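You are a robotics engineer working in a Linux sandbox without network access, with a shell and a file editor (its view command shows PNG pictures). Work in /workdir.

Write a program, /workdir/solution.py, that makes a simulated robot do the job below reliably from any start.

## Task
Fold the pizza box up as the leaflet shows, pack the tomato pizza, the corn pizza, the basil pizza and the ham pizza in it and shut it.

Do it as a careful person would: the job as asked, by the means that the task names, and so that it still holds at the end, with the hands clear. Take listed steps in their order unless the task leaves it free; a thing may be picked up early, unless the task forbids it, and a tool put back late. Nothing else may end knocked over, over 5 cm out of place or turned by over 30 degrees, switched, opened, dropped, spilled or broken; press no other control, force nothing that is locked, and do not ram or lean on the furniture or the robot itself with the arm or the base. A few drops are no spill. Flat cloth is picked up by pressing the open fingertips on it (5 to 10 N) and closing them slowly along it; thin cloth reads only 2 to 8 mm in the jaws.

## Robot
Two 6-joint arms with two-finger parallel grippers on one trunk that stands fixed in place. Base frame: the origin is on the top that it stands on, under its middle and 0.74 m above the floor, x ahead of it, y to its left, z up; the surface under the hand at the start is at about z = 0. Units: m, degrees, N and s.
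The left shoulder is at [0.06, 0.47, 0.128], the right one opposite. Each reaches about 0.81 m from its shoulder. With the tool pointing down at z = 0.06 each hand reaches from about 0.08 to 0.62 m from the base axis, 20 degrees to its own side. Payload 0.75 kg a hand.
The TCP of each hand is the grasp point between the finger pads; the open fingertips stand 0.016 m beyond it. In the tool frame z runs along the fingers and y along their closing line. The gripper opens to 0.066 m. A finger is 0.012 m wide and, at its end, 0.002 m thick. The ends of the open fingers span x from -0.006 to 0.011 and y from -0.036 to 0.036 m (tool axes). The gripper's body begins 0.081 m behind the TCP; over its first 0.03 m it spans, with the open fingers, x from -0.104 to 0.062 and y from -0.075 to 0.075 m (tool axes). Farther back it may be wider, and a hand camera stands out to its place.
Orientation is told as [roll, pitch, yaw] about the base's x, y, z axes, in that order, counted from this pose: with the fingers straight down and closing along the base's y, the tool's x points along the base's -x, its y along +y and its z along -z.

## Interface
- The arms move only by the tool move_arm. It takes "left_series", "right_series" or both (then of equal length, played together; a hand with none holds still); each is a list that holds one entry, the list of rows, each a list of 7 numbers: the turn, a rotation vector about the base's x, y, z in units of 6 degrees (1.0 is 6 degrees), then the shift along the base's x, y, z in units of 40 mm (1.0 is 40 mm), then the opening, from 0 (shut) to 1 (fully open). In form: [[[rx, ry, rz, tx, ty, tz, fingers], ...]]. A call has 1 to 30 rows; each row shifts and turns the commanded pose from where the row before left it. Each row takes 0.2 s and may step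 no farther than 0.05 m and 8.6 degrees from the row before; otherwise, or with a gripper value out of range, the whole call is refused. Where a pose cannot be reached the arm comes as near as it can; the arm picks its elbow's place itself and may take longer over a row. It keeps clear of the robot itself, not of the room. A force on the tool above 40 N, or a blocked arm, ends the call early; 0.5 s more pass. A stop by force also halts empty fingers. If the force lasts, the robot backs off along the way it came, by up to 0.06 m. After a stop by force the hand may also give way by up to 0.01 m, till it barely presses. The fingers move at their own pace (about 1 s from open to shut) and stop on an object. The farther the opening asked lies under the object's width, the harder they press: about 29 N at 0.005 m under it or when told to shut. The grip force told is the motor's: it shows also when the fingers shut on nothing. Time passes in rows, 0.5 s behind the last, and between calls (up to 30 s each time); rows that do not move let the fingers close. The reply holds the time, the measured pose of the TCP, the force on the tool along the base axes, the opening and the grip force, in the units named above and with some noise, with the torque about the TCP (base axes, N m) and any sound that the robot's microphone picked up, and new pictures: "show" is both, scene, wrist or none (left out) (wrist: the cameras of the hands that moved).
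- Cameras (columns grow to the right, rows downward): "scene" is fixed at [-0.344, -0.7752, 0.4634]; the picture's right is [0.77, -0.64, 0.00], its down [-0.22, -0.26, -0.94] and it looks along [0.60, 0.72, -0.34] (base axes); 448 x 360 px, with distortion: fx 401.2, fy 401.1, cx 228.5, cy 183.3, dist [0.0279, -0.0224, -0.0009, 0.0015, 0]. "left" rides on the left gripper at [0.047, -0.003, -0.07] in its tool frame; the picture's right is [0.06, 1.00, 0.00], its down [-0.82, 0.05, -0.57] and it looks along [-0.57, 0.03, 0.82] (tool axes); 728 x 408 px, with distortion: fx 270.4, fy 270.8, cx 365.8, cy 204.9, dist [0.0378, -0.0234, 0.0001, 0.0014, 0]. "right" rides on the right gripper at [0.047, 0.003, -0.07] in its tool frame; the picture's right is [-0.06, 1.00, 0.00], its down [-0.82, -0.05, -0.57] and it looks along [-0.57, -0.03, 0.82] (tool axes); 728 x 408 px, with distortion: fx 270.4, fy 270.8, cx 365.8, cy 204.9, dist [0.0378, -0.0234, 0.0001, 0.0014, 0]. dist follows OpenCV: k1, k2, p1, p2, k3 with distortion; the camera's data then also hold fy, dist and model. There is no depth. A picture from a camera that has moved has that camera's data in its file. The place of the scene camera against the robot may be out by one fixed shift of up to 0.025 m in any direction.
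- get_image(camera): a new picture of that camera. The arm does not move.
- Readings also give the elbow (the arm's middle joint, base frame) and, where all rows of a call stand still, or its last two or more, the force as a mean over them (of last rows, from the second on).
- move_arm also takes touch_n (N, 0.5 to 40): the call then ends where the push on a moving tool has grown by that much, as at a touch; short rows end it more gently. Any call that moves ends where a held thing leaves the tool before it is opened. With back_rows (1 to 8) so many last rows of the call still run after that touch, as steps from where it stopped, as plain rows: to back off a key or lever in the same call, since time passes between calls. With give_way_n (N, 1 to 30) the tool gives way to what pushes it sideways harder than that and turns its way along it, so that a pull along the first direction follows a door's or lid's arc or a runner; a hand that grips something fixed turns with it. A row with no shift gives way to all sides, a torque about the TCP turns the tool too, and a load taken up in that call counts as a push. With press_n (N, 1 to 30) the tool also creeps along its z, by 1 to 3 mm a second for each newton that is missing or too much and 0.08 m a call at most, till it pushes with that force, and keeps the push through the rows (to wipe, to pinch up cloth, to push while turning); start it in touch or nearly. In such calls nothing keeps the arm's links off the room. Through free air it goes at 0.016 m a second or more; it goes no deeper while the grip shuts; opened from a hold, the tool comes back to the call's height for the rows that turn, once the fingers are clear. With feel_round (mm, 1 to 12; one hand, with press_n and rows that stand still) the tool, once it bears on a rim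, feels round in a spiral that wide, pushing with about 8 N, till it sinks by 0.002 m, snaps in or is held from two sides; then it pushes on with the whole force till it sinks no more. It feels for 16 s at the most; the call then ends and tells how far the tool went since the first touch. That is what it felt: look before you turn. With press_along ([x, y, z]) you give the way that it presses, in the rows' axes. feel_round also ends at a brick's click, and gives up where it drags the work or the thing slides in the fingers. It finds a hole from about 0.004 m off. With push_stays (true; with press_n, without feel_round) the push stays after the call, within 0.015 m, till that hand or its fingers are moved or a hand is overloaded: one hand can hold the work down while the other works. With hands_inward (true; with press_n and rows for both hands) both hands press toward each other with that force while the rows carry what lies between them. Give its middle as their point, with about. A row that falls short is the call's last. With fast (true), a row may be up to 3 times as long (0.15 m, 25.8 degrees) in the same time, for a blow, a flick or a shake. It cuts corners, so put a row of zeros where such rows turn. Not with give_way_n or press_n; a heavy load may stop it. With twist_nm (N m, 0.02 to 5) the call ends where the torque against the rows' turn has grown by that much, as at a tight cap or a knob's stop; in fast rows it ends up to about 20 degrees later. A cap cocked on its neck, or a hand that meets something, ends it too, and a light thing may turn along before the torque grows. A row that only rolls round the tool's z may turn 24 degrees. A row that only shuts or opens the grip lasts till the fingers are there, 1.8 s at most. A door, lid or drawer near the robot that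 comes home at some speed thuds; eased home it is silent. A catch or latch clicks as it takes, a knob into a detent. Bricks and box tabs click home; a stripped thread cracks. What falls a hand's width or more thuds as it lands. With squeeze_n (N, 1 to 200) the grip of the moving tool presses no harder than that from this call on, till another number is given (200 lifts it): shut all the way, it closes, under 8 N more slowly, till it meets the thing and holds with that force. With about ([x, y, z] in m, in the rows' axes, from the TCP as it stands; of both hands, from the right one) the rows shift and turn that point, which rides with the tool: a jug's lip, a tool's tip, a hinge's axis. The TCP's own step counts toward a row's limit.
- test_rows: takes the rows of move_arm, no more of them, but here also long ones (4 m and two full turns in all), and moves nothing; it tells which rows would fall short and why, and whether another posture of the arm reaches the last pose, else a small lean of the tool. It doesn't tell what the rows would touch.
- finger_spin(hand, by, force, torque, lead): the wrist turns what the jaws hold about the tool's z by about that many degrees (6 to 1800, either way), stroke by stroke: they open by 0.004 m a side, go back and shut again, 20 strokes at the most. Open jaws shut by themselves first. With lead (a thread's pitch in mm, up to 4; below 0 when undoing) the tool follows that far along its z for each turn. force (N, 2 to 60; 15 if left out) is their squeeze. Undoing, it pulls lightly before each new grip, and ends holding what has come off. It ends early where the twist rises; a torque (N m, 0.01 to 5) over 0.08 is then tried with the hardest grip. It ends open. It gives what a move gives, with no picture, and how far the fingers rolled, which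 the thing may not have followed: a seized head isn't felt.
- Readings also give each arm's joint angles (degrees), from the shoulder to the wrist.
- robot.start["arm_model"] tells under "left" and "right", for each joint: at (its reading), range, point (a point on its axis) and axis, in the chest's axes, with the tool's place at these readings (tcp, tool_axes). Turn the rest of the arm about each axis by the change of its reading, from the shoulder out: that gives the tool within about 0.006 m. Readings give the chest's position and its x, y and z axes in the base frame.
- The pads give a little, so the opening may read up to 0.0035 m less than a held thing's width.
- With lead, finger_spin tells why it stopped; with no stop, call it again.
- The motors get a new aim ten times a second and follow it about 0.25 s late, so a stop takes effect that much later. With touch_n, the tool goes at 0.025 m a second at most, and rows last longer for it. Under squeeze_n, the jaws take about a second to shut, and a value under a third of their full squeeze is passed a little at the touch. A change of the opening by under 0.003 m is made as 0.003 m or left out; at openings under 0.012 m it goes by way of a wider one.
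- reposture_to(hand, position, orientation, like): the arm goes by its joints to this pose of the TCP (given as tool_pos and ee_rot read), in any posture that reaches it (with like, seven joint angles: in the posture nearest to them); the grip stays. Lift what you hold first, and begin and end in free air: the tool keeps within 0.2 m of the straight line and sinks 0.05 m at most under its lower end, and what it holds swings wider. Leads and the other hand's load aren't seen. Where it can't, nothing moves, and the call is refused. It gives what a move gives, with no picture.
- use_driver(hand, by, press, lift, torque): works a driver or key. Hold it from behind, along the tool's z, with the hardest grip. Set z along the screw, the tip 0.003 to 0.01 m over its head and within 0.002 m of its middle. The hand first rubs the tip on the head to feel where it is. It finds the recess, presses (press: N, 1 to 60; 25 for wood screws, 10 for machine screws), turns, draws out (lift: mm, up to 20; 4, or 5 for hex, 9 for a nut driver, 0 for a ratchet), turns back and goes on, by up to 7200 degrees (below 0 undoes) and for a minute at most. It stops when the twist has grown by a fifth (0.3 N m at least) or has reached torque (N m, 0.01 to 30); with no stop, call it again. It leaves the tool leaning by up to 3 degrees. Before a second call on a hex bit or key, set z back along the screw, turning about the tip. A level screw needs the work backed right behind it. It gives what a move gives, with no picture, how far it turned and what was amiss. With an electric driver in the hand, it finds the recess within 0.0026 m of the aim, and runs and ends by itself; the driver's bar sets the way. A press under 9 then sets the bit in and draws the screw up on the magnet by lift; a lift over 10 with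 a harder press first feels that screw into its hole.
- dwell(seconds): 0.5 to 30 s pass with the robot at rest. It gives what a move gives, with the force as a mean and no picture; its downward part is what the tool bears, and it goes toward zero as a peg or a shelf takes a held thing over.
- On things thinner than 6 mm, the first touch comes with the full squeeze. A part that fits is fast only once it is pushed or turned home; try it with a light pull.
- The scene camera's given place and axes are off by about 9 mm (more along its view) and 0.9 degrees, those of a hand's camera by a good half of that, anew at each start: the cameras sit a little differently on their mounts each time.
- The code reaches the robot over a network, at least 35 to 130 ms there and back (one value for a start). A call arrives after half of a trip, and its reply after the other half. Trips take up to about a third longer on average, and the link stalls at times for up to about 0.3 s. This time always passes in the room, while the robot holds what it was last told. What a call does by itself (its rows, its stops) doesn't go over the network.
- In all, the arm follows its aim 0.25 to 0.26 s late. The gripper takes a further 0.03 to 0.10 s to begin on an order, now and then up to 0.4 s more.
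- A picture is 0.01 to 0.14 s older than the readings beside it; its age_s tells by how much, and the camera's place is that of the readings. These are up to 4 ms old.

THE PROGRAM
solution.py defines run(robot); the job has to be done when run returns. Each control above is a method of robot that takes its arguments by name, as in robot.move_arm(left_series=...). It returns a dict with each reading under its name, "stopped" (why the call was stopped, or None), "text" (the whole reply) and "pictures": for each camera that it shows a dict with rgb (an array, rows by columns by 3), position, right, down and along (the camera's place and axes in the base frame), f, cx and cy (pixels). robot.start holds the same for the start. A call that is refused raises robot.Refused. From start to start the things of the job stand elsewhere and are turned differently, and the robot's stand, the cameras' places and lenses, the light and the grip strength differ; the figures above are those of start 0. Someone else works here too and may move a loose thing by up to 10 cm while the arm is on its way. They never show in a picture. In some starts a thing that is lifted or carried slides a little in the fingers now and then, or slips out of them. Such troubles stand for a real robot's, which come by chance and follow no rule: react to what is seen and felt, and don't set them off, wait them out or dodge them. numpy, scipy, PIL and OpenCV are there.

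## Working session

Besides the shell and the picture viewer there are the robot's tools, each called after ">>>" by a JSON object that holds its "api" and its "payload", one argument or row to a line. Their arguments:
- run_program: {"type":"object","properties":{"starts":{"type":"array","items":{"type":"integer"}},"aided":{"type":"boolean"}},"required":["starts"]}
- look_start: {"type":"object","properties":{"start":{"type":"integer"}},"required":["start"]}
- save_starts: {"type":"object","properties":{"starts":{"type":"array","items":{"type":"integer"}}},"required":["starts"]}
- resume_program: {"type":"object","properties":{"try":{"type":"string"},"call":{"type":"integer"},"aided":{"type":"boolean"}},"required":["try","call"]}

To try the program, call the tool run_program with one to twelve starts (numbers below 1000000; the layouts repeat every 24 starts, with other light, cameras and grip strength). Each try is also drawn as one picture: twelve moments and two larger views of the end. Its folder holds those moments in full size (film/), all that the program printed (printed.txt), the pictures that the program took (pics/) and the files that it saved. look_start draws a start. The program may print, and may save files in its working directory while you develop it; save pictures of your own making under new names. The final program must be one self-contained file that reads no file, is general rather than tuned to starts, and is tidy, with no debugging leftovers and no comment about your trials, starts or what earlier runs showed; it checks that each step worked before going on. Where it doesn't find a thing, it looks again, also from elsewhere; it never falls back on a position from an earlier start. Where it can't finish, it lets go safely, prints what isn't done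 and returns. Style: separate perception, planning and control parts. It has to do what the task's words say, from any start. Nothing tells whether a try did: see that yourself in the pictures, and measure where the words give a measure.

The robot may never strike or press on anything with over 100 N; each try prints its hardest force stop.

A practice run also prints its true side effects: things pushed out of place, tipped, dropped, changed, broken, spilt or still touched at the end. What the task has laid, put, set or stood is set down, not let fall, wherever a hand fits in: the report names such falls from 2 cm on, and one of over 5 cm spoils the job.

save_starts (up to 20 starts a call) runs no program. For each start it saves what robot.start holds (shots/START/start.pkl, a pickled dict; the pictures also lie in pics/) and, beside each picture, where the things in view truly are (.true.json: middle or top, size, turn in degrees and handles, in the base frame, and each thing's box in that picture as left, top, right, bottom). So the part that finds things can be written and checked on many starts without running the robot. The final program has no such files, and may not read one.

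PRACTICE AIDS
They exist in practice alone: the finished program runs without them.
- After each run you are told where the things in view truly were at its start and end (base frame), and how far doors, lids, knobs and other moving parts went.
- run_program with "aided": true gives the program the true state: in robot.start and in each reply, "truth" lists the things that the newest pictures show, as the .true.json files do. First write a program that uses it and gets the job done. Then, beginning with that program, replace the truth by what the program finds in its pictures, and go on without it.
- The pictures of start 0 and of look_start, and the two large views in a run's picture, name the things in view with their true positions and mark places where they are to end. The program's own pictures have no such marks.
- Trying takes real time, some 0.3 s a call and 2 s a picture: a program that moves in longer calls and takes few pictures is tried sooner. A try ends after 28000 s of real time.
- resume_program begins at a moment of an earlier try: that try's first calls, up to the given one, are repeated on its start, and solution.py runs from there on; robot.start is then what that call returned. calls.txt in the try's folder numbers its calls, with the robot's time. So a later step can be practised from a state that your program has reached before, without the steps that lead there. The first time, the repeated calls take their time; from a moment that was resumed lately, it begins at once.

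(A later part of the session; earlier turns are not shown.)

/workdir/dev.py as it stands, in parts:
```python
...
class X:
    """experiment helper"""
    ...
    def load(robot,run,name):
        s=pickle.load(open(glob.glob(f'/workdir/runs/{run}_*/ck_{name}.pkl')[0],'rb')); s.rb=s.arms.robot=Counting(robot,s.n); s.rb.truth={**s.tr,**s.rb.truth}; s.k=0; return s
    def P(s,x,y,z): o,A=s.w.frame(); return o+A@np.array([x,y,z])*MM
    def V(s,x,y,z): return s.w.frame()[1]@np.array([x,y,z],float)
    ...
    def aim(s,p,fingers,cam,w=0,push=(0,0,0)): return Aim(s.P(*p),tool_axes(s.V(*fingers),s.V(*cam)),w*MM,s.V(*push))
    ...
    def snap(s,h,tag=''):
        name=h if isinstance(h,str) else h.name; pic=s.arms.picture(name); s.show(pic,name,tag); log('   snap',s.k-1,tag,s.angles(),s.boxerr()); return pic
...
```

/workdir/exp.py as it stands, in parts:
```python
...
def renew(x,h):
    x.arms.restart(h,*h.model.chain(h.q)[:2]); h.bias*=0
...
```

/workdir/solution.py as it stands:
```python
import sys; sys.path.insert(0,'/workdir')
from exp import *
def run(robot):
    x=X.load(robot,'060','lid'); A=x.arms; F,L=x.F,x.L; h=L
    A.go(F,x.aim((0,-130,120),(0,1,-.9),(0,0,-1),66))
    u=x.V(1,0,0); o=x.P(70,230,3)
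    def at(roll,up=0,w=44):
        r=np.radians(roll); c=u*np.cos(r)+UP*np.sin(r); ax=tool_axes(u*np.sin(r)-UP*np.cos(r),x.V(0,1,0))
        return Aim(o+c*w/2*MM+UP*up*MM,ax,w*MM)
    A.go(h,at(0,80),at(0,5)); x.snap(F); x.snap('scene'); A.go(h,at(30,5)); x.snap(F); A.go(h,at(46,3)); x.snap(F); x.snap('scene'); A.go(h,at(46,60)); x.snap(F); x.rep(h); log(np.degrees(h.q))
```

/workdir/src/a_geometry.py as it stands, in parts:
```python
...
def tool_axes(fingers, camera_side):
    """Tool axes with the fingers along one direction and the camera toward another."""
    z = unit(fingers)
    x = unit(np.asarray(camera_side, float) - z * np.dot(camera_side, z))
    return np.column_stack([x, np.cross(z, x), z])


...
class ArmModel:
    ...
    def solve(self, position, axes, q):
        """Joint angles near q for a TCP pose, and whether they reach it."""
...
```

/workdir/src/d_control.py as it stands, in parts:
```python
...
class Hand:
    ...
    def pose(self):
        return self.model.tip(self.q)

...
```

```bash
cd /workdir; cat src/b_perception.py
```

```text
# =============================================================== perception

class View:
    """A picture with the lens and the pose of its camera (axes: right, down, along as columns)."""

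    def __init__(self, picture):
        self.rgb = np.asarray(picture["rgb"])
        self.position = np.array(picture["position"], float)
        self.axes = nearest_rotation(np.column_stack([picture[k] for k in ("right", "down", "along")]))
        self.focal = np.array([picture["f"], picture.get("fy", picture["f"])], float)
        self.centre = np.array([picture["cx"], picture["cy"]], float)
        self.dist = np.array(picture.get("dist", np.zeros(5)), float)
        self.soft = cv2.GaussianBlur(self.rgb.astype(np.float32), (0, 0), 0.7)

    def at(self, position, axes):
        view = object.__new__(View)
        vars(view).update(vars(self), position=position, axes=axes)
        return view

    def nudged(self, change):
        """The view turned by change[:3] about its own place and shifted by change[3:]."""
        return self.at(self.position + change[3:], rot(change[:3]) @ self.axes)

    def project(self, points):
        local = (points - self.position) @ self.axes
        depth = np.maximum(local[..., 2], 1e-3)
        x, y = local[..., 0] / depth, local[..., 1] / depth
        k1, k2, p1, p2, k3 = self.dist
        r2 = np.minimum(x * x + y * y, 3.0)
        gain = 1 + r2 * (k1 + r2 * (k2 + r2 * k3))
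        u = x * gain + 2 * p1 * x * y + p2 * (r2 + 2 * x * x)
        v = y * gain + p1 * (r2 + 2 * y * y) + 2 * p2 * x * y
        pixels = np.stack([u, v], -1) * self.focal + self.centre
        return np.where(((r2 < 3.0) & (depth > 5e-3))[..., None], pixels, -1e4)

    def rays(self, pixels):
        """Directions of the rays through pixels, scaled to a depth of one."""
        matrix = np.array([[self.focal[0], 0, self.centre[0]], [0, self.focal[1], self.centre[1]], [0, 0, 1]])
        flat = cv2.undistortPoints(np.asarray(pixels, float).reshape(-1, 1, 2), matrix, self.dist)[:, 0]
        return np.column_stack([flat, np.ones(len(flat))]) @ self.axes.T

    def sample(self, pixels, image=None):
        pixels = pixels.astype(np.float32)
        return cv2.remap(self.soft if image is None else image, pixels[..., 0], pixels[..., 1],
                         cv2.INTER_LINEAR, borderValue=(np.nan,) * 3)

    def across(self, points, along, outward):
        """Pixels of edge points, and the unit normals of their edges in the picture."""
        pixels = self.project(points)
        tangent = self.project(points + 0.2 * MM * along) - pixels
        normal = tangent[:, ::-1] * [-1, 1] / (np.linalg.norm(tangent, axis=1, keepdims=True) + 1e-12)
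        side = ((self.project(points + 0.2 * MM * outward) - pixels) * normal).sum(1)
        return pixels, normal * np.where(side < 0, -1, 1)[:, None]


def peak_offsets(strength, offsets):
    """Sub-pixel place and height of the highest peak in each row."""
    strength = np.clip(np.nan_to_num(strength), 0, None)
    near = np.abs(offsets[None] - offsets[strength.argmax(1)][:, None]) <= 1.5
    weight = near * strength ** 2
    return (weight * offsets).sum(1) / (weight.sum(1) + 1e-12), strength.max(1)


# Outline of a finger as its own camera sees it: from the tip's middle, tool axes, fingers shut.
FINGER_EDGE = np.array([[12.53, 16.77, -40], [4.93, 0.1, -1.6], [-4.93, -0.25, -2.4], [-19.04, 3.67, -40]]) * MM


def fit_mount(shots):
    """Pose of a hand's camera from the fingertips, out of [(view in tip axes, opening)]."""
    points, along = [], []
    for k, (first, last, count) in enumerate(((0.3, 0.95, 14), (0.25, 0.75, 6), (0.05, 0.7, 14))):
        edge = FINGER_EDGE[k + 1] - FINGER_EDGE[k]
        points += [FINGER_EDGE[k] + share * edge for share in np.linspace(first, last, count)]
        along += [unit(edge)] * count
    points, along, change = np.array(points), np.array(along), np.zeros(6)
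    outward = np.array([[1, 0, 1]] * 14 + [[0, -1, 0]] * 6 + [[0, -1, 0]] * 14, float)
    for reach in (35, 25, 15, 8, 4, 3, 3):
        found = []
        for view, opening in shots:
            for side in (1, -1):
                flip = np.array([1, side, 1])
                edge = (points + [0, opening / 2, 0]) * flip
                pixels, normal = view.nudged(change).across(edge, along * flip, outward * flip)
                offsets = np.arange(-reach, reach + 0.1, 0.25)
                red = view.sample(pixels[:, None] + normal[:, None] * offsets[:, None])[..., 0]
                shift, height = peak_offsets((red[:, 4:] - red[:, :-4]) * (red[:, :-4] < 110), offsets[2:-2])
                keep = height > 6
                found.append((view, edge[keep], (pixels + normal * shift[:, None])[keep], normal[keep]))

        def misses(x):
            return np.concatenate([((v.nudged(x).project(p) - t) * n).sum(1) for v, p, t, n in found]
                                  + [x / np.array([20, 20, 20, 12, 12, 12]) / MM])
        change = least_squares(misses, change, loss="soft_l1", f_scale=0.5, x_scale=MM).x
    view = shots[0][0].nudged(change)
    return (view.position, view.axes), np.mean(np.abs(misses(change)[:-6]) < 0.8)


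def brownness(rgb):
    return (rgb[..., 0] - rgb[..., 2]) / (rgb.sum(-1) + 12)


def card_map(view):
    """1 where the picture shows card, -1 where it shows something pale, 0 where it is too dark to tell."""
    brown, light = brownness(view.soft), view.soft.mean(-1)
    return ((brown > 0.11) & (light > 40)).astype(np.float32) - ((brown < 0.08) & (light > 85))


def scan_crease(view, frame, angles, name, believed, doubt):
    """The angle of one crease at which its panels cover the most card and the least table."""
    k, moving, angles = Box.NAMES.index(name), borne_by(name), angles.copy()
    marks = card_map(view)[::3, ::3]
    rows, columns = np.nonzero(marks)
    points, marks = view.position + view.rays(np.column_stack([columns, rows]) * 3), marks[rows, columns]
    poses = panel_poses(angles, frame)
    hinge = carried(poses, [k], np.array([[*Box.PANELS[name][1], 0]]) * MM)[0] - view.position
    near = np.linalg.norm(np.cross(unit(points - view.position), hinge), axis=1) < 0.26
    keep = near & ~box_covers(poses, view.position, points, ~moving)
    trials, scores = np.radians(np.arange(0, 150, 3.0)), []
    for angles[k] in trials:
        scores.append(marks[keep][box_covers(panel_poses(angles, frame), view.position, points[keep], moving)].sum())
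    scores = np.array(scores) - 12 * np.log1p(((trials - believed) / doubt) ** 2)
    return trials[scores.argmax()]


def box_edges(view, frame, angles):
    """Samples of the box's silhouette: panel, flat place, pixel and outward normal in the picture."""
    poses = panel_poses(angles, frame)
    panel, flat, along = Box.EDGE_PANEL, Box.EDGE_POINT, Box.EDGE_ALONG
    points = carried(poses, panel, flat)
    tangent = np.einsum("nij,nj->ni", poses[0][panel], along)
    sight = points - view.position
    sideways = np.cross(tangent, unit(sight))
    height, width = view.rgb.shape[:2]
    pixels = view.project(points)
    keep = ((np.linalg.norm(sideways, axis=1) > 0.2) & (pixels > 4).all(1) & (pixels < [width - 5, height - 5]).all(1))
    panel, flat, points, tangent, sideways = (a[keep] for a in (panel, flat, points, tangent, sideways))
    sideways = unit(sideways)
    covered = lambda mm: box_covers(poses, view.position, points + sideways * mm * MM)
    left, right = covered(0.3), covered(-0.3)
    sideways *= np.where(left, -1, 1)[:, None]
    keep = (left != right) & ~covered(1.5) & ~covered(4.0)
    return (panel[keep], flat[keep], *view.across(points[keep], tangent[keep], sideways[keep]))


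def edge_strength(view, pixels, normal, reach):
    """How much each offset along the normals looks like a step from card to table."""
    offsets = np.arange(-reach - 4, reach + 4.1, 0.5)
    rgb = view.sample(pixels[:, None] + normal[:, None] * offsets[:, None])
    brown, light = brownness(rgb), rgb.mean(-1)
    good = (brown[:, :-12] > 0.11) & (brown[:, 12:] < 0.08) & (light[:, 12:] > 70) & (light[:, :-12] > 40)
    return np.nan_to_num((brown[:, 4:-8] - brown[:, 8:-4]) * good), offsets[6:-6]


class World:
    """Kalman filter over both arms' corrections, the box's place and its creases' angles."""

    ARM_DOUBT = np.r_[np.radians([1.0, 0.6, 0.6, 3.0, 1.5, 1.5]), [0.7 * MM] * 3, np.radians([0.4] * 3)]
    VIEW_DOUBT = np.r_[np.radians([0.15] * 3), [0.6 * MM] * 3]
    SLOTS = {"left": slice(0, 12), "right": slice(12, 24)}
    PLACE = slice(24, 27)
    CREASES = slice(27, None)

    def __init__(self, hands):
        self.models = {name: hand.model for name, hand in hands.items()}
        self.state = np.zeros(27 + len(Box.NAMES))
        self.doubt = np.diag(np.r_[self.ARM_DOUBT, self.ARM_DOUBT, np.full(3 + len(Box.NAMES), 1e-4)] ** 2)

    def frame(self):
        return box_frame(self.state[self.PLACE])

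    def angle(self, name):
        return float(np.degrees(self.state[27 + Box.NAMES.index(name)]))

    def expect(self, name, degrees, doubt):
        """Sets what a crease is believed to stand at."""
        k = 27 + Box.NAMES.index(name)
        self.doubt[k, :] = self.doubt[:, k] = 0
        self.state[k], self.doubt[k, k] = np.radians(degrees), np.radians(doubt) ** 2

    def loosen(self, shift, degrees):
        """The box may have moved by this much."""
        self.doubt[self.PLACE, self.PLACE] += np.diag([shift, shift, np.radians(degrees)]) ** 2

    def camera(self, hand, state):
        """Pose of a hand's camera, carried along as if the box stood at the present estimate."""
        position, axes = hand.model.tip(hand.q, state[self.SLOTS[hand.name]])
        position, axes = position + axes @ hand.mount[0], axes @ hand.mount[1]
        back = rot(UP * (self.state[26] - state[26]))
        return back @ (position - [*state[24:26], 0]) + [*self.state[24:26], 0], back @ axes

    def view(self, hand, picture):
        return View(picture).at(*self.camera(hand, self.state))

    def observe(self, hand, picture, reach=20):
        """Updates the state from one picture; returns for each panel how many samples fit and how many are due."""
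        view = self.view(hand, picture)
        doubts = np.sqrt(np.diag(self.doubt)[self.CREASES])
        unsure = [name for name, doubt in zip(Box.NAMES, doubts) if doubt > np.radians(6)]
        start = np.zeros(6 + len(Box.NAMES))
        if unsure:
            fit = self.fit(hand, view, start, (reach, 10, 5), np.any([borne_by(name) for name in unsure], 0))
            if fit is None:
                return None
            start, reach = fit[0], 10
            for name in unsure:
                k = Box.NAMES.index(name)
                angle = scan_crease(view.nudged(start[:6]), self.frame(), self.state[self.CREASES], name,
                                    self.state[27 + k], doubts[k])
                self.expect(name, np.degrees(angle), np.degrees(doubts[k]))
        fit = self.fit(hand, view, start, (reach, reach / 2, 5, 3, 3))
        if fit is None:
            return None
        change, link, prior, seen, counts = fit
        gain = self.doubt @ link.T @ prior
        self.state = self.state + gain @ change
        self.doubt = self.doubt - gain @ (np.linalg.inv(prior) - np.linalg.inv(prior + seen)) @ gain.T
        for name, model in self.models.items():
            model.correction = self.state[self.SLOTS[name]].copy()
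        return counts

    def fit(self, hand, view, change, reaches, skipped=None):
        """The change of the view and of the creases that lays the box's silhouette on the picture's."""
        frame, angles = self.frame(), self.state[self.CREASES]
        link = np.zeros((len(change), len(self.state)))
        link[6:, self.CREASES] = np.eye(len(angles))
        for k in range(27):
            position, axes = self.camera(hand, self.state + 1e-5 * np.eye(len(self.state))[k])
            link[:6, k] = np.r_[rotvec(axes @ view.axes.T), position - view.position] / 1e-5
        prior = np.linalg.inv(link @ self.doubt @ link.T + np.diag(np.r_[self.VIEW_DOUBT, 0 * angles] ** 2))
        for reach in reaches:
            due, flat, pixels, normal = box_edges(view.nudged(change[:6]), frame, angles + change[6:])
            if len(due) < 12:
                return None
            shift, height = peak_offsets(*edge_strength(view, pixels, normal, reach))
            ok = (height > 0.03) & (True if skipped is None else ~skipped[due])
            if ok.sum() < 12:
                return None
            panel, flat, target, normal = due[ok], flat[ok], (pixels + normal * shift[:, None])[ok], normal[ok]

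            def misses(x):
                points = carried(panel_poses(angles + x[6:], frame), panel, flat)
                return ((view.nudged(x[:6]).project(points) - target) * normal).sum(1)
            miss = misses(change)
            jac = np.column_stack([(misses(change + 1e-5 * e) - miss) / 1e-5 for e in np.eye(len(change))])
            for k in range(5):
                weight = 0.7 / (1 + (miss / (reach if k < 2 else max(0.5, reach / 8))) ** 2)
                seen = jac.T @ (jac * weight[:, None])
                change = change - np.linalg.solve(seen + prior, jac.T @ (weight * miss) + prior @ change)
                miss = misses(change)
        count = lambda panels: np.bincount(panels, minlength=len(angles))
        return change, link, prior, seen, (count(panel[np.abs(miss) < 1.5]), count(due))
```

```bash
cd /workdir; ls runs | tail -15; cat mont.py; ls runs/060_start0; cat runs/060_start0/log.txt; ls pics tmp | head -80
```

```text
047_start0
048_start0
049_start0
050_start0
051_start0
052_start0
053_start0
054_start0
055_start0
056_start0
057_start0
058_start0
059_start0
060_start0
061_start0
import sys,glob,cv2,numpy as np
run=sorted(glob.glob('/workdir/runs/%s*/'%(sys.argv[1] if sys.argv[1]!='-' else '')))[-1]
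fs=sorted(glob.glob(run+'s[0-9]*.png'))
if len(sys.argv)>2 and sys.argv[2]!='-': fs=[run+'s%02d.png'%int(k) for k in sys.argv[2].split(',')]
n=int(sys.argv[3]) if len(sys.argv)>3 else 3; W=1560//n; H=W*408//728
ims=[]
for f in fs:
    a=cv2.imread(f); k=min(W/a.shape[1],H/a.shape[0]); a=cv2.resize(a,None,fx=k,fy=k,interpolation=cv2.INTER_AREA); b=np.zeros((H,W,3),np.uint8); b[:a.shape[0],:a.shape[1]]=a[:H,:W]; ims.append(b)
while len(ims)%n: ims.append(ims[0]*0)
if ims: cv2.imwrite('/workdir/tmp/a.png',np.vstack([np.hstack(ims[i:i+n]) for i in range(0,len(ims),n)]))
print(run); print(open(run+'log.txt').read()[-9000:])
calls.txt
ck_far.pkl
ck_lid.pkl
film
film.png
log.txt
pics
printed.txt
s00.png
s01.png
s02.png
s03.png
s04.png
s05.png
s06.png
s07.png
s08.png
s09.png
solution.py
sync00.pkl
sync01.pkl
sync02.pkl
sync03.pkl
sync04.pkl
sync05.pkl
sync06.pkl
sync07.pkl
sync08.pkl
sync09.pkl
texts.txt
   sq in [-11.7  -1.8   2.6] out [40.4 -1.7 -0.2] w 52.1 7.9 F 8 31.7 yaw -0.1
   top d=12 in [-12.9  -1.7   2.8] out [20.2 -1.8 35.3] w 46.4 7.1 F 7 35.0 yaw 0.5
   sync 0 top {'lid flap': 58} box [ 3.  -3.   0.5] 0.0 tilt 0
   sync 1 lid flap {'lid flap': 31} box [-2.   7.   0.5] 0.0 tilt 0
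   sq in [-23.6  -2.5   2.3] out [33.8 -1.3  2.1] w 57.4 0.6 F 4 26.2 yaw -1.2
   rolled in [-23.4  -2.5   2.9] out [-14.8  -2.5  11.6] w 12.2 0.0 F 9 31.6 yaw 0.8
   top d=25 end=14.9 in [-23.4  -2.5   2.9] out [-14.8  -2.5  11.6] w 12.2 0.0 F 9 31.6 yaw 0.8
   sync 2 top {'lid flap': 148} box [1.  0.  0.5] -1.0 tilt 0
   sync 3 lid flap {'lid flap': 88} box [-6.1  2.9  0.5] -1.0 tilt 0
== checkpoint lid call 403
   sq in [-11.4  -0.8   2.7] out [39.9 -0.6  0.2] w 51.3 7.7 F 4 16.1 yaw 0.2
   top d=12 in [-16.3   0.3   2.6] out [14.1  1.9 32.3] w 42.6 0.1 F -10 33.0 yaw 1.7
   sync 4 top {'lid flap': 88} box [-0.9 -3.   0.5] 2.0 tilt 0
   sync 5 far wing {'lid': -5, 'lid flap': 88, 'back wall': -3} box [ 4.   0.  56.5] -1.0 tilt 7
   sq in [-11.9   0.3   2.6] out [39.   0.2  0.1] w 50.9 7.2 F 4 16.7 yaw -0.1
   top d=12 in [-16.3   0.9   2.7] out [15.   2.2 33.2] w 43.7 0.1 F -6 32.3 yaw 1.4
   sync 6 top {'far wing': 7, 'lid flap': 88} box [-8.   1.9  0.5] 0.0 tilt 0
   sync 7 far wing {'far wing': 7, 'lid': -5, 'lid flap': 88, 'back wall': -3} box [ 0.9  4.  50.5] -2.0 tilt 9
   sq in [-19.2   0.3   2.5] out [38.8 -0.2  2.4] w 58.1 7.6 F 0 11.6 yaw -0.5
   rolled in [-20.3   1.5   2.9] out [-0.2  2.5 22.5] w 28.1 0.0 F -1 27.6 yaw 1.4
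   top d=19 end=7.3 in [-19.8   1.6   2.9] out [-14.1   1.8   8.5] w 8.0 0.1 F 5 27.2 yaw 1.0
   sync 8 top {'far wing': 9, 'lid flap': 88} box [-5.2  2.7  0.5] 0.0 tilt 0
   sync 9 far wing {'far wing': 9, 'lid': -5, 'lid flap': 88, 'back wall': -3} box [-3.1  1.8 55.5] -2.0 tilt 8
== checkpoint far call 440
  [call 447] stops so far: 1, the hardest at 41 N | stopped in row 7 (left hand): the force on the tool passed its limit at 41 N (the readings are from after the stop); the commanded pose is now the measured one
pics:

tmp:
a.png
b.png
f.py
fing.py
fr.py
fr2.py
fr3.py
fr4.py
geo.py
kin.pkl
kin.py
kin2.py
l.py
l2.py
lay.py
m.py
ortho.py
r.py
scenes0.png
scenes1.png
survey.py
t.py
zoom.py
```

View /workdir/start0/pics/000_scene.png

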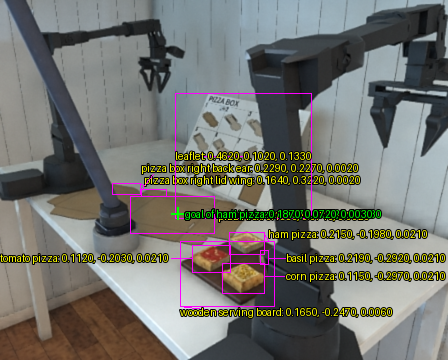

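```bash
cd /workdir; python3 mont.py 060 3,4,5,6,7,9 >/dev/null; cat runs/060_start0/solution.py; tail -60 runs/060_start0/calls.txt
```

```text
import sys; sys.path.insert(0,'/workdir')
from exp import *
def run(robot):
    x=X.load(robot,'054','backears'); A=x.arms; F,L=x.F,x.L; h=L
    ONLY[:]=['back wall','wing','lid']; unhold(x,F); A.go(F,F.home)
    for n,cam,along,goal in (('lid flap',(1,0,0),30,75),('far wing',(0,1,0),0,88),('near wing',(0,1,0),0,88)):
        for k in range(3):
            a=x.w.angle(n)
            if a>goal: break
            stroke2(x,L,n,42,cam,along,160 if goal>80 else 145); x.sync(L,n)
        x.save(n[:3])
388 744.1 s move_arm
389 744.1 s get_image
390 746.7 s move_arm
391 747.5 s move_arm
392 748.2 s move_arm
393 749.0 s move_arm
394 749.9 s move_arm
395 751.9 s move_arm
396 753.6 s move_arm
397 755.0 s move_arm
398 756.4 s move_arm
399 757.7 s move_arm
400 766.3 s dwell
401 766.3 s get_image
402 770.7 s move_arm
403 770.8 s get_image
404 774.6 s move_arm
405 775.4 s move_arm
406 776.3 s move_arm
407 777.3 s move_arm
408 779.2 s move_arm
409 783.4 s move_arm
410 792.0 s dwell
411 792.0 s get_image
412 795.4 s move_arm
413 795.5 s get_image
414 797.9 s move_arm
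415 798.6 s move_arm
416 799.4 s move_arm
417 800.1 s move_arm
418 801.1 s move_arm
419 802.3 s move_arm
420 804.2 s move_arm
421 808.4 s move_arm
422 817.0 s dwell
423 817.0 s get_image
424 820.4 s move_arm
425 820.5 s get_image
426 822.9 s move_arm
427 823.6 s move_arm
428 824.6 s move_arm
429 826.5 s move_arm
430 828.1 s move_arm
431 830.0 s move_arm
432 831.8 s move_arm
433 833.2 s move_arm
434 834.5 s move_arm
435 835.7 s move_arm
436 836.6 s move_arm
437 845.1 s dwell
438 845.2 s get_image
439 849.8 s move_arm
440 849.8 s get_image
441 852.0 s move_arm
442 852.8 s move_arm
443 853.5 s move_arm
444 854.3 s move_arm
445 855.3 s move_arm
446 856.2 s move_arm
447 858.1 s move_arm
```

View /workdir/tmp/a.png

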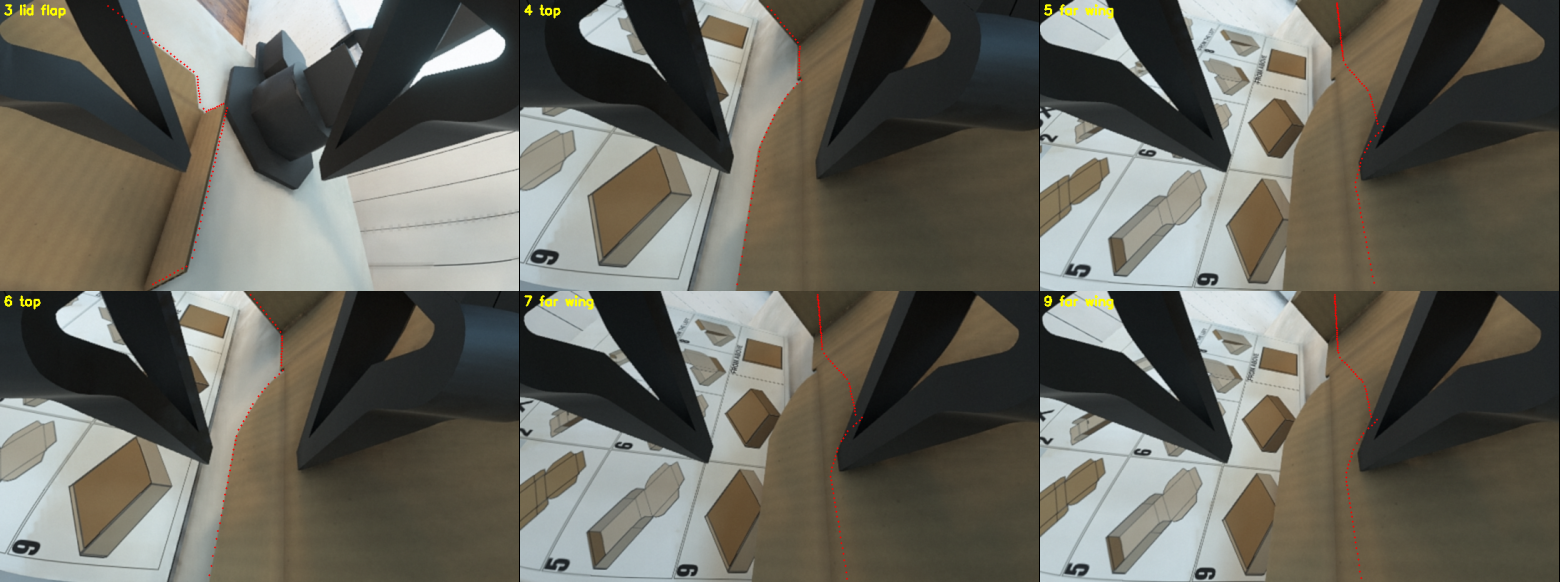

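```bash
cd /workdir; python3 -c "
import cv2,numpy as np
r='runs/060_start0/'
ims=[]
for k,(x0,y0) in ((4,(350,170)),(5,(380,170)),(0,(330,170))):
    a=cv2.imread(r+'s%02d.png'%k)[y0:y0+130,x0:x0+130].astype(float); a=np.clip((a/255)**.6*300,0,255).astype(np.uint8); ims.append(cv2.resize(a,None,fx=4,fy=4,interpolation=cv2.INTER_CUBIC))
cv2.imwrite('tmp/a.png',np.hstack(ims))"; grep -A22 -- '--- 41[02] ' runs/060_start0/texts.txt | cut -c1-200 | grep -v right_
```

```text
--- 410 dwell
time: 792.0
left_tool_pos: [0.2712, 0.2501, 0.0304]
left_ee_rot: [45.2, 0.2, -90.9]
left_wrist_force: [-6.5, 4.5, 31.6]
left_mean force: [-7.29, 6.44, 31.51]
left_moment: [0.54, 0.32, 0.05]
left_gripper_width: 0.0422
left_finger_force: 0.0
left_joint angles: [72.3, 2.0, 0.0, 146.0, -74.7, 44.2, 43.5]
left_elbow: [0.0811, 0.403, 0.4261]
chest position: [0.0002, -0.0001, 0.128]
chest axes: [[1.0, 0.0, 0.0003], [0.0, 1.0, 0.0003], [-0.0003, -0.0003, 1.0]]
--- 411 get_image
--
--- 412 move_arm
time: 795.4
left_tool_pos: [0.2843, 0.2474, 0.111]
left_ee_rot: [47.2, 0.5, -91.5]
left_wrist_force: [0.1, 0.2, -2.9]
left_moment: [0.07, -0.05, -0.02]
left_gripper_width: 0.0657
left_finger_force: 0.1
left_joint angles: [70.6, -11.4, 0.0, 140.1, -61.7, 51.4, 19.8]
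left_elbow: [0.0599, 0.4709, 0.4339]
left joints allow a turn about the tool's z of: [190.0, -150.0]
chest position: [0.0002, -0.0001, 0.128]
chest axes: [[1.0, 0.0, 0.0], [0.0, 1.0, 0.0], [0.0, 0.0, 1.0]]
--- 413 get_image
taken
```

View /workdir/tmp/a.png

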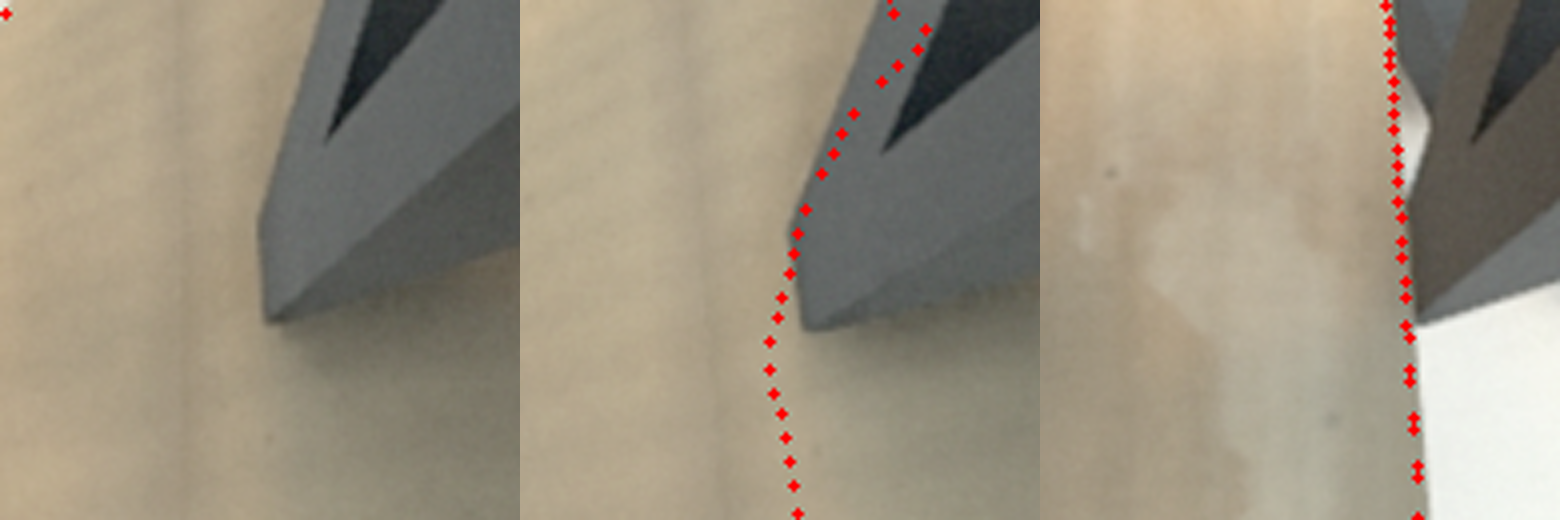

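```bash
cd /workdir; for r in 055 056 057 058 059; do echo "#### $r"; tail -n +3 runs/${r}_start0/solution.py | cut -c1-220; cut -c1-150 runs/${r}_start0/log.txt | tail -22; done
```

```text
#### 055
def run(robot):
    x=X.load(robot,'054','backears'); A=x.arms; F,L=x.F,x.L; h=L
    ONLY[:]=['back wall','wing','lid']
    for n,e,cam,goal in (('near wing',(-123.7,230),(0,1,0),88),('far wing',(123.7,230),(0,1,0),88),('lid flap',(0,356.5),(-1,0,0),75)):
        for k in range(5):
            a=x.w.angle(n)
            if a>goal: break
            stroke(x,L,n,(n,e),cam,press=15 if a<6 else 11,top=46 if a<33 else 42,beta=162 if goal>80 else 145); x.sync(L,n)
        x.save(n[:3])
   20 in [-11.2  -2.4   2.5] out [33.9 -1.  17.4] w 47.5 11.7 F 13 22.4 yaw -1.6
  [call 384] stopped in row 9 (left hand): the held thing left the tool; the commanded pose is now the measured one
   top d=9 end=3.2 in [-8.9 -2.4  3. ] out [14.6 -1.9 26.2] w 33.1 0.1 F 3 22.0 yaw -0.7
   sync 0 top {'near wing': 21} box [0.  0.  0.5] -1.0 tilt 0
   sync 1 near wing {'near wing': 21} box [0.  0.  0.5] 1.0 tilt 0
  [call 399] stopped in row 4 (left hand): the held thing left the tool; the commanded pose is now the measured one
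   top d=22 end=7.7 in [-22.3  -1.9   3.1] out [-16.6  -1.8   8.8] w 8.0 3.9 F 5 25.6 yaw -0.6
   sync 2 top {'near wing': 153} box [0.  0.  0.5] -1.0 tilt 0
   sync 3 near wing {'near wing': 91} box [0.  0.  0.5] 1.0 tilt 0
== checkpoint nea call 407
   20 in [-10.    3.4   3. ] out [24.5  5.1 14.6] w 36.5 0.1 F 5 17.3 yaw 2.6
   top d=9 end=3.2 in [-10.8   4.1   2.8] out [13.9  5.2 27.6] w 35.0 0.0 F -8 33.6 yaw 1.8
   sync 4 top {} box [-2.   1.   0.5] 1.0 tilt 0
   sync 5 far wing {} box [ 1.  -1.   0.5] -1.0 tilt 0
   20 in [-9.6  2.8  3. ] out [24.5  4.3 14.7] w 36.1 0.1 F 5 15.8 yaw 2.3
   top d=9 end=3.2 in [-9.9  3.4  2.6] out [14.6  4.4 27. ] w 34.6 0.1 F -7 33.2 yaw 1.6
   sync 6 top {} box [-1.  -0.   0.5] 1.0 tilt 0
   sync 7 far wing {'far wing': 1} box [ 1.  -0.   0.5] -1.0 tilt 0
   20 in [-11.6   3.3   2.8] out [23.3  5.  14.7] w 36.9 0.0 F 2 18.2 yaw 2.6
  [call 442] stops so far: 1, the hardest at 41 N | stopped in row 9 (left hand): the force on the tool passed its limit at 41 N (the readings are fro
#### 056
def vee(x,h,name,cam,d=9):
    A=x.arms; _,mid,out,_=Box.PANELS[name]; u=x.V(*out,0); o=x.P(*mid,0)-u*d*MM
    def at(roll,press,up=0):
        r=np.radians(roll); c=u*np.cos(r)+UP*np.sin(r); ax=tool_axes(u*np.sin(r)-UP*np.cos(r),x.V(*cam))
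        return Aim(o+c*.033+UP*(max(.003,-.066*np.sin(r))+up*MM),ax,.066,-press*UP)
    A.go(h,at(-3,0,80),at(-3,0,25)); A.settle(h); x.sync(h,'hover')
    for k in range(2):
      for r in (-9,-6,-3,0,3):
        A.go(h,at(r,0,6),at(r,0,2),at(r,8),step=.004); p,R=h.pose(); s=R[:,1]*np.sign(R[:,1]@u)*h.opening/2
        log('  roll',r,'in',round((p-s)[2]*1000,1),'out',round((p+s)[2]*1000,1),'F',h.force[2],'M',A.reply[h.name+'_moment'])
      A.go(h,at(-3,0,25)); A.settle(h)
      if k==0: x.w.loosen(.002,.5); x.look(h,reach=12); log(np.degrees(h.model.correction[:6]))
    A.go(h,at(-3,0,90))
def run(robot):
    x=X.load(robot,'055','nea'); A=x.arms; F,L=x.F,x.L; h=L
    ONLY[:]=['back wall','wing','lid']; log(np.degrees(h.model.correction[:6]))
    vee(x,L,'far wing',(0,1,0)); vee(x,L,'lid flap',(-1,0,0))
[-0.  -0.1  0.1  0.4 -0.7  0.6]
   sync 0 hover {} box [0.  0.  0.5] 0.0 tilt 0
  roll -9 in 12.9 out 3.5 F 1.5 M [0.02, 0.0, 0.03]
  roll -6 in 9.4 out 3.3 F 0.3 M [0.0, 0.0, 0.04]
  roll -3 in 6.1 out 3.4 F 1.2 M [0.0, 0.01, 0.0]
  roll 0 in 4.7 out 5.3 F 0.0 M [0.0, 0.02, -0.01]
  roll 3 in 5.7 out 9.4 F 0.6 M [0.02, 0.05, 0.0]
   look 1 look 69/133 [198.2  19.6] -0.2 box [-2.2 -0.6  0.5] 0.2 tilt 0 {'front wall': (90, None), 'wall top': (83, None), 'inner wall': (96, None), 
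[-0.  -0.1  0.1  0.4 -0.7  0.6]
  roll -9 in 11.0 out 0.2 F 37.0 M [0.04, -0.94, 0.19]
  roll -6 in 7.2 out -0.2 F 35.7 M [0.1, -0.89, 0.25]
  [call 425] stops so far: 1, the hardest at 43 N | stopped in row 7 (left hand): the force on the tool passed its limit at 43 N (the readings are fro
#### 057
def vee(x,h,name,cam,d=9):
    A=x.arms; _,mid,out,_=Box.PANELS[name]; u=x.V(*out,0); o=x.P(*mid,0)-u*d*MM
    def at(roll,press,up=0):
        r=np.radians(roll); c=u*np.cos(r)+UP*np.sin(r); ax=tool_axes(u*np.sin(r)-UP*np.cos(r),x.V(*cam))
        return Aim(o+c*.033+UP*(max(.003,-.066*np.sin(r))+up*MM),ax,.066,-press*UP)
    A.go(h,at(-3,0,80),at(-3,0,25)); x.rep(h,'hover'); A.settle(h); x.rep(h,'settled'); log(np.degrees(h.bias)*10)
    for k in range(2):
      for r in (-8,-3,3):
        A.go(h,at(r,0,6),at(r,0,2),at(r,8),step=.004); p,R=h.pose(); s=R[:,1]*np.sign(R[:,1]@u)*h.opening/2
        log('  roll',r,'in',round((p-s)[2]*1000,1),'out',round((p+s)[2]*1000,1),'F',h.force[2],'M',A.reply[h.name+'_moment'])
      A.go(h,at(-3,0,25)); x.rep(h,'up'); A.settle(h); x.rep(h,'settled'); log(np.degrees(h.bias)*10)
      if k==0: x.w.loosen(.002,.5); x.look(h,reach=12); log(np.degrees(h.model.correction[:6]))
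    A.go(h,at(-3,0,90))
def run(robot):
    x=X.load(robot,'055','nea'); A=x.arms; F,L=x.F,x.L; h=L
    ONLY[:]=['back wall','wing','lid']; log(np.degrees(h.model.correction[:6]))
    vee(x,L,'far wing',(0,1,0)); vee(x,L,'lid flap',(-1,0,0))
  roll -3 in 3.2 out -0.1 F 13.8 M [0.03, -0.45, 0.11]
  roll 3 in 2.7 out 6.2 F 14.3 M [0.05, 0.41, -0.04]
up L tip [103.7 229.8  27.7] err [ 1.1 -0.7  1. ] [-0.5 -0.3 -0.2] w 64.2 0.0 force [-1.   0.2 -1.3]
settled L tip [100.9 230.2  27. ] err [-1.7 -0.3  0.3] [-0.4  0.1 -0.2] w 64.2 0.1 force [ 0.8 -1.1 -1.1]
[-0.5 -3.4 -1.7  7.9  3.1 -5.8]
hover L tip [ -1.2 340.   26.5] err [-1.2  1.4 -0.2] [-0.   0.9 -0.1] w 64.2 0.2 force [ 1.  -0.3  0.2]
settled L tip [  0.5 339.3  27.4] err [0.5 0.7 0.7] [-0.1 -0.1 -0.1] w 64.2 0.1 force [ 1.5 -1.1  0.8]
[ 2.  -9.3 -0.5  3.1  3.   0.6]
  roll -8 in 8.6 out -0.1 F 20.7 M [0.67, 0.08, 0.08]
  roll -3 in 2.7 out -0.2 F 11.9 M [0.36, 0.02, 0.05]
  roll 3 in 2.5 out 5.9 F 17.6 M [-0.5, 0.01, -0.1]
up L tip [ -2.  339.5  25.9] err [-2.   0.9 -0.8] [0.1 0.3 0.1] w 64.2 0.0 force [ 0.4 -0.4 -0.7]
settled L tip [  0.4 338.5  29.1] err [ 0.4 -0.2  2.4] [-0.1 -0.4  0.2] w 64.2 0.0 force [-0.4 -0.5 -1.6]
[  2.6 -12.   -0.5   1.1   3.4   4.5]
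   look 1 look 61/98 [198.5  19.2] -0.3 box [-2.5 -0.2  0.5] 0.3 tilt 0 {'front wall': (90, None), 'wall top': (83, None), 'inner wall': (96, None), '
[-0.  -0.1  0.1  0.4 -0.7  0.5]
  roll -8 in 8.5 out -0.0 F 12.5 M [0.4, -0.03, 0.05]
  roll -3 in 2.6 out -0.2 F 7.9 M [0.19, 0.04, -0.03]
  roll 3 in 2.6 out 6.2 F 6.5 M [-0.16, 0.02, -0.07]
up L tip [ -1.6 339.5  27.2] err [-1.5  0.9  0.5] [ 0.2 -0.1  0.4] w 64.2 0.1 force [-0.5 -1.5 -0.5]
settled L tip [  0.4 340.1  28.2] err [0.5 1.6 1.5] [-0.1 -0.3  0.2] w 64.2 0.0 force [ 1.  -1.2 -1.1]
[  2.3 -11.1   1.    1.    3.1   5.6]
#### 058
def run(robot):
    x=X.load(robot,'055','nea'); A=x.arms; F,L=x.F,x.L; h=L
    ONLY[:]=['back wall','wing','lid']
    for n,e,cam,goal in (('far wing',(123.7,230),(0,1,0),88),('lid flap',(0,356.5),(-1,0,0),75)):
        for k in range(4):
            a=x.w.angle(n)
            if a>goal: break
            stroke(x,L,n,(n,e),cam,press=14 if a<6 else 10,top=46 if a<33 else 42,beta=162 if goal>80 else 145); x.sync(L,n)
        x.save(n[:3])
   sync 6 top {'far wing': 50} box [-5.8  1.8  0.5] 3.0 tilt 0
   sync 7 far wing {'far wing': 23} box [0.  0.  0.5] 0.0 tilt 0
== checkpoint far call 467
  [call 468] left hand out of reach, approached as far as the arm can: row 13 (row 13: the arm would meet the robot's body; short by 0.01 m and 6.0 de
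  [call 472] left hand out of reach, approached as far as the arm can: row 1 (row 1: the arm would meet the robot's body; short by 0.004 m and 1.0 deg
   20 in [-51.3 -19.1  40.7] out [-16.8 -29.   55.4] w 38.8 0.1 F 2 -0.7 yaw -16.6
   top d=9 end=5.5 in [-45.  -16.7  37.6] out [-22.6 -26.6  63.6] w 35.7 0.0 F 2 0.3 yaw -15.9
   sync 8 top {'far wing': 23, 'near wing': 91} box [ 1.  -0.2  0.5] -1.0 tilt 0
   sync 9 lid flap {'near wing': 91} box [ 1.  -0.2  0.5] 0.0 tilt 0
   20 in [-50.7 -19.2  39.6] out [-16.7 -29.9  54. ] w 38.4 0.1 F 2 -0.6 yaw -17.9
   top d=9 end=5.5 in [-44.7 -16.8  37.3] out [-22.7 -27.5  62.7] w 35.3 0.0 F 2 0.1 yaw -17.1
   sync 10 top {'far wing': 23, 'near wing': 91} box [ 0.8 -1.2  0.5] -1.0 tilt 0
   sync 11 lid flap {'far wing': 23} box [0.  0.  0.5] 0.0 tilt 0
   20 in [-50.2 -18.7  39.3] out [-15.7 -29.9  53.9] w 39.1 0.1 F 1 -0.7 yaw -18.4
   top d=9 end=5.5 in [-44.  -18.2  36.5] out [-21.2 -29.4  62.7] w 36.5 0.1 F 3 0.3 yaw -17.3
   sync 12 top {'far wing': 23, 'near wing': 91} box [0.  0.  0.5] 0.0 tilt 0
   sync 13 lid flap {'far wing': 23} box [0.  0.  0.5] 0.0 tilt 0
   20 in [-48.6 -19.1  39.9] out [-16.3 -30.5  53.7] w 36.9 0.1 F 1 -0.2 yaw -19.8
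   top d=9 end=5.5 in [-43.8 -18.1  36.6] out [-20.9 -30.3  62.9] w 36.9 0.1 F 2 0.0 yaw -18.3
   sync 14 top {'far wing': 23, 'near wing': 91} box [ 1.  -0.2  0.5] 0.0 tilt 0
   sync 15 lid flap {'far wing': 23} box [0.  0.  0.5] 0.0 tilt 0
== checkpoint lid call 519
#### 059
def run(robot):
    x=X.load(robot,'055','nea'); A=x.arms; F,L=x.F,x.L; h=L
    u=x.V(1,0,0); o=x.P(50,230,3)
    def at(roll,press=0,up=0,w=30):
        r=np.radians(roll); c=u*np.cos(r)+UP*np.sin(r); ax=tool_axes(u*np.sin(r)-UP*np.cos(r),x.V(0,1,0))
        return Aim(o+c*w/2*MM+UP*up*MM,ax,w*MM,-press*UP,-w/2*MM*np.sign(ax[:,1]@c))
    def rep(t):
        p,R=h.pose(); s=R[:,1]*np.sign(R[:,1]@u)*h.opening/2
        log(t,'in',x.inbox(p-s),'F',h.force,'rot',np.degrees(rotvec(R@h.aim.axes.T)),A.reply['time'])
    P=dict(press_n=14,press_along=[0,0,-1])
    A.go(h,at(3,0,80),at(3,0,12)); A.settle(h); rep('hover')
    for name,opt,ff in (('plain',{},14),('press',P,14),('stays',{**P,'push_stays':True},14),('stays0',{**P,'push_stays':True},0)):
        A.go(h,at(3,0,2),at(3,ff),step=.004,**opt); rep(name)
        x.arms.note(x.rb.dwell(seconds=1)); rep(' dwell')
        for r in (14,25,36,46): A.go(h,at(r,ff),degrees=3,**opt); rep(f' {r}')
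        A.go(h,at(46,ff)); rep(' still')
        A.go(h,at(46,0),at(46,0,20),at(3,0,20),at(3,0,12)); rep(' up'); A.settle(h); log(np.degrees(h.bias)*10)
hover in [ 52.5 229.3  15.9] F [-0.2 -0.7 -1.2] rot [-0.2 -0.1  0.3] 780.2
plain in [ 51.3 231.    2.5] F [-1.2  0.7 18.9] rot [0.  0.1 0.7] 782.4
 dwell in [ 51.3 231.    2.5] F [-1.4  0.3 18.5] rot [-0.1  0.1  0.7] 783.9
 14 in [ 50.8 231.1   2.9] F [ 3.6 -0.6 10.1] rot [-0.4  0.4  1.4] 785.3
 25 in [ 50.5 231.3   3. ] F [ 3.4  0.7 10.5] rot [-0.7  0.5  2.1] 786.6
 36 in [ 50.  231.7   3.1] F [-2.1  4.6 26.8] rot [-0.9  0.6  2.3] 788.0
 46 in [ 50.3 231.8   2.9] F [-1.5  3.  27.6] rot [-1.   0.9  2.3] 789.4
 still in [ 50.4 231.9   2.9] F [-1.4  3.2 28.5] rot [-0.9  0.8  2.2] 790.1
 up in [ 50.5 230.3  14.2] F [-0.6 -0.4 -0.4] rot [-0.  -0.   0.8] 793.6
[ 0.9 -4.4 -4.6  4.9  3.1 -1.4]
  [call 423] stops so far: 1, the hardest at 47 N | stopped in row 5 (left hand): the force on the tool passed its limit at 47 N (the readings are fro
```

```bash
cd /workdir; for f in tmp/fr4.py; do echo "## $f"; head -50 $f; done; ls -t runs/*/*.pkl | grep -v -e sync -e ck_ -e look | head
```

```text
## tmp/fr4.py
exec(open('tmp/fr2.py').read().split("im=np.full")[0])
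for f in sorted(glob.glob('runs/009*/out.pkl')):
  start,log=pickle.load(open(f,'rb'))
  log=log[:35]+(log[70:] if 0 else [])
  for h in ('left','right'):
    K=Kin(start,h); E=[];T=[]
    for qc,st in log:
        q=K.ik(np.array(st[h+'_tool_pos']),rpy(*st[h+'_ee_rot']),qc[h])[0]
        a,A,ax,pt=K.chain(q); Jm=np.r_[np.cross(ax,a-pt).T,ax.T]
        T.append(Jm.T@np.r_[st[h+'_wrist_force'],st[h+'_moment']]); E.append(qc[h]-q)
    E=np.array(E);T=np.array(T)
    print(h,[(round(np.polyfit(E[:,j],T[:,j],1)[0]),round(np.corrcoef(E[:,j],T[:,j])[0,1],2)) for j in range(6)],T.std(0))
print(set(k for l in pickle.load(open(f,'rb'))[1] for k in l[1]))
print([l[1]['text'].split('\n')[-1] for l in pickle.load(open(f,'rb'))[1][35:42]])
runs/009_start19/out.pkl
runs/009_start8/out.pkl
runs/007_start21/out.pkl
runs/007_start4/out.pkl
runs/006_start14/out.pkl
runs/006_start4/out.pkl
runs/006_start9/out.pkl
runs/006_start3/out.pkl
runs/005_start15/out.pkl
runs/005_start0/out.pkl
```

```bash
cd /workdir; cat > solution.py <<'E'
import sys; sys.path.insert(0,'/workdir')
from exp import *
def run(robot):
    x=X.load(robot,'060','lid'); A=x.arms; F,L=x.F,x.L; h=L; D=[]
    def rec(tag):
        p,R=h.commanded; qc,ok=h.model.solve(p,R,h.q); r=A.reply
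        D.append(dict(tag=tag,qc=qc,q=h.q.copy(),aq=h.aim_q.copy(),F=np.array(r[h.name+'_wrist_force']),M=np.array(r[h.name+'_moment']),lean=h.lean.copy(),push=h.aim.push.copy(),lever=h.aim.lever,tip=h.pose(),aim=h.aim,w=h.opening)); pickle.dump((h.model,D),open('id.pkl','wb'))
    for name,u,cam,o in (('far',(1,0,0),(0,1,0),(50,230,3)),('near',(-1,0,0),(0,1,0),(-50,230,3))):
        u=x.V(*u); o=x.P(*o)
        def at(roll,press=0,up=0,w=40):
            r=np.radians(roll); c=u*np.cos(r)+UP*np.sin(r); ax=tool_axes(u*np.sin(r)-UP*np.cos(r),x.V(*cam))
            return Aim(o+c*w/2*MM+UP*up*MM,ax,w*MM,-press*UP,-w/2*MM*np.sign(ax[:,1]@c))
        A.go(h,at(3,0,90)); renew(x,h)
        for roll in (3,25,44):
            for up in (40,30,20,10,20,30,20,10): A.go(h,at(roll,0,up)); rec((name,roll,'air',up))
            A.go(h,at(roll,0,2),step=.004); rec((name,roll,'air',2))
            for f in (2,5,8,11,14,17,14,11,8,5,2,0):
                if h.force[2]>30 and f>-h.aim.push[2]: continue
                A.go(h,at(roll,f)); rec((name,roll,'press',f))
            A.go(h,at(roll,0,20))
        A.go(h,at(3,0,20),at(3,0,10)); A.go(h,at(3,0,2),at(3,10),step=.004); rec((name,3,'roll',10))
        for roll in range(8,45,6): A.go(h,at(roll,10),degrees=3); rec((name,roll,'roll',10))
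        A.go(h,at(44,0),at(44,0,90)); x.snap(h)
E
```

```text
(no output)
```

>>> {"api": "resume_program", "payload": {
  "try": "060_start0",
  "call": 403,
  "aided": true
}}

```text
start 0: the program ran to its end; ended at 908 s after 158 calls; force stops 0; side effects: none; picture: runs/062_start0/film.png
truly, at the start (base frame, m): pizza box middle [0.188, 0.071, 0.002], turned 29.0 degrees; tomato pizza middle [0.112, -0.203, 0.021], turned -85.0 degrees; pizza box inside top [0.187, 0.072, 0.003], turned 29.0 degrees; corn pizza middle [0.115, -0.297, 0.021], turned -2.0 degrees; basil pizza middle [0.219, -0.292, 0.021], turned 94.0 degrees; ham pizza middle [0.215, -0.198, 0.021], turned 179.0 degrees; pizza box right lid wing middle [0.164, 0.322, 0.002], turned to 0.0 degrees (shut 90.0, open 0.0); wooden serving board middle [0.165, -0.247, 0.006], turned -88.0 degrees; pizza box right back ear middle [0.229, 0.227, 0.002], turned to 0.0 degrees (shut 90.0, open 0.0); leaflet middle [0.462, 0.102, 0.133], turned -88.0 degrees
truly, at the end (base frame, m): pizza box middle [0.194, 0.022, 0.002], turned -3.0 degrees; tomato pizza middle [0.112, -0.203, 0.021], turned -85.0 degrees; pizza box inside top [0.194, 0.024, 0.003], turned -3.0 degrees; corn pizza middle [0.115, -0.297, 0.021], turned -2.0 degrees; basil pizza middle [0.219, -0.292, 0.021], turned 94.0 degrees; ham pizza middle [0.215, -0.198, 0.021], turned 179.0 degrees; pizza box left lid wing middle [0.103, 0.258, 0.002], turned to 0.4 degrees (shut 90.0, open 0.0); pizza box lid middle [0.204, 0.25, 0.002], turned to 0.0 degrees (shut 90.0, open 0.0); pizza box lid flap middle [0.208, 0.337, 0.022], turned to 87.9 degrees (shut 90.0, open 0.0); pizza box left back ear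 middle [0.139, 0.114, 0.027], turned to 88.4 degrees (shut 90.0, open 0.0); pizza box back wall middle [0.199, 0.139, 0.002], turned to -0.0 degrees (shut 90.0, open 0.0); wooden serving board middle [0.165, -0.247, 0.006], turned -88.0 degrees; pizza box right lid wing middle [0.305, 0.249, 0.002], turned to 0.4 degrees (shut 90.0, open 0.0); pizza box right back ear middle [0.256, 0.109, 0.026], turned to 87.5 degrees (shut 90.0, open 0.0); pizza box wall top middle [0.19, -0.066, 0.052], turned to 83.2 degrees (shut 90.0, open 0.0); pizza box left side middle [0.107, 0.026, 0.027], turned to 88.9 degrees (shut 90.0, open 0.0)
truly, parts that move: pizza box right lid wing turns from 90 (shut) to 0 (open) degrees: 0 at the start, 0 to 0.4 on the way, 0.4 at the end; pizza box right back ear turns from 90 (shut) to 0 (open) degrees: 0 at the start, 0 to 87.6 on the way, 87.5 at the end; pizza box lid flap turns from 90 (shut) to 0 (open) degrees: 88 at the start, 87.9 to 88 on the way, 87.9 at the end; pizza box lid turns from 90 (shut) to 0 (open) degrees: 0.2 at the start, 0 to 0.2 on the way, 0 at the end; pizza box left lid wing turns from 90 (shut) to 0 (open) degrees: 0.2 at the start, 0.2 to 0.4 on the way, 0.4 at the end; pizza box back wall turns from 90 (shut) to 0 (open) degrees: -0.2 at the start, -0.2 to -0 on the way, -0 at the end; pizza box left back ear turns from 90 (shut) to 0 (open) degrees: 88.4 at the start, 88.4 to 88.4 on the way, 88.4 at the end; pizza box wall top turns from 90 (shut) to 0 (open) degrees: 83.4 at the start, 83.2 to 83.4 on the way, 83.2 at the end
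```

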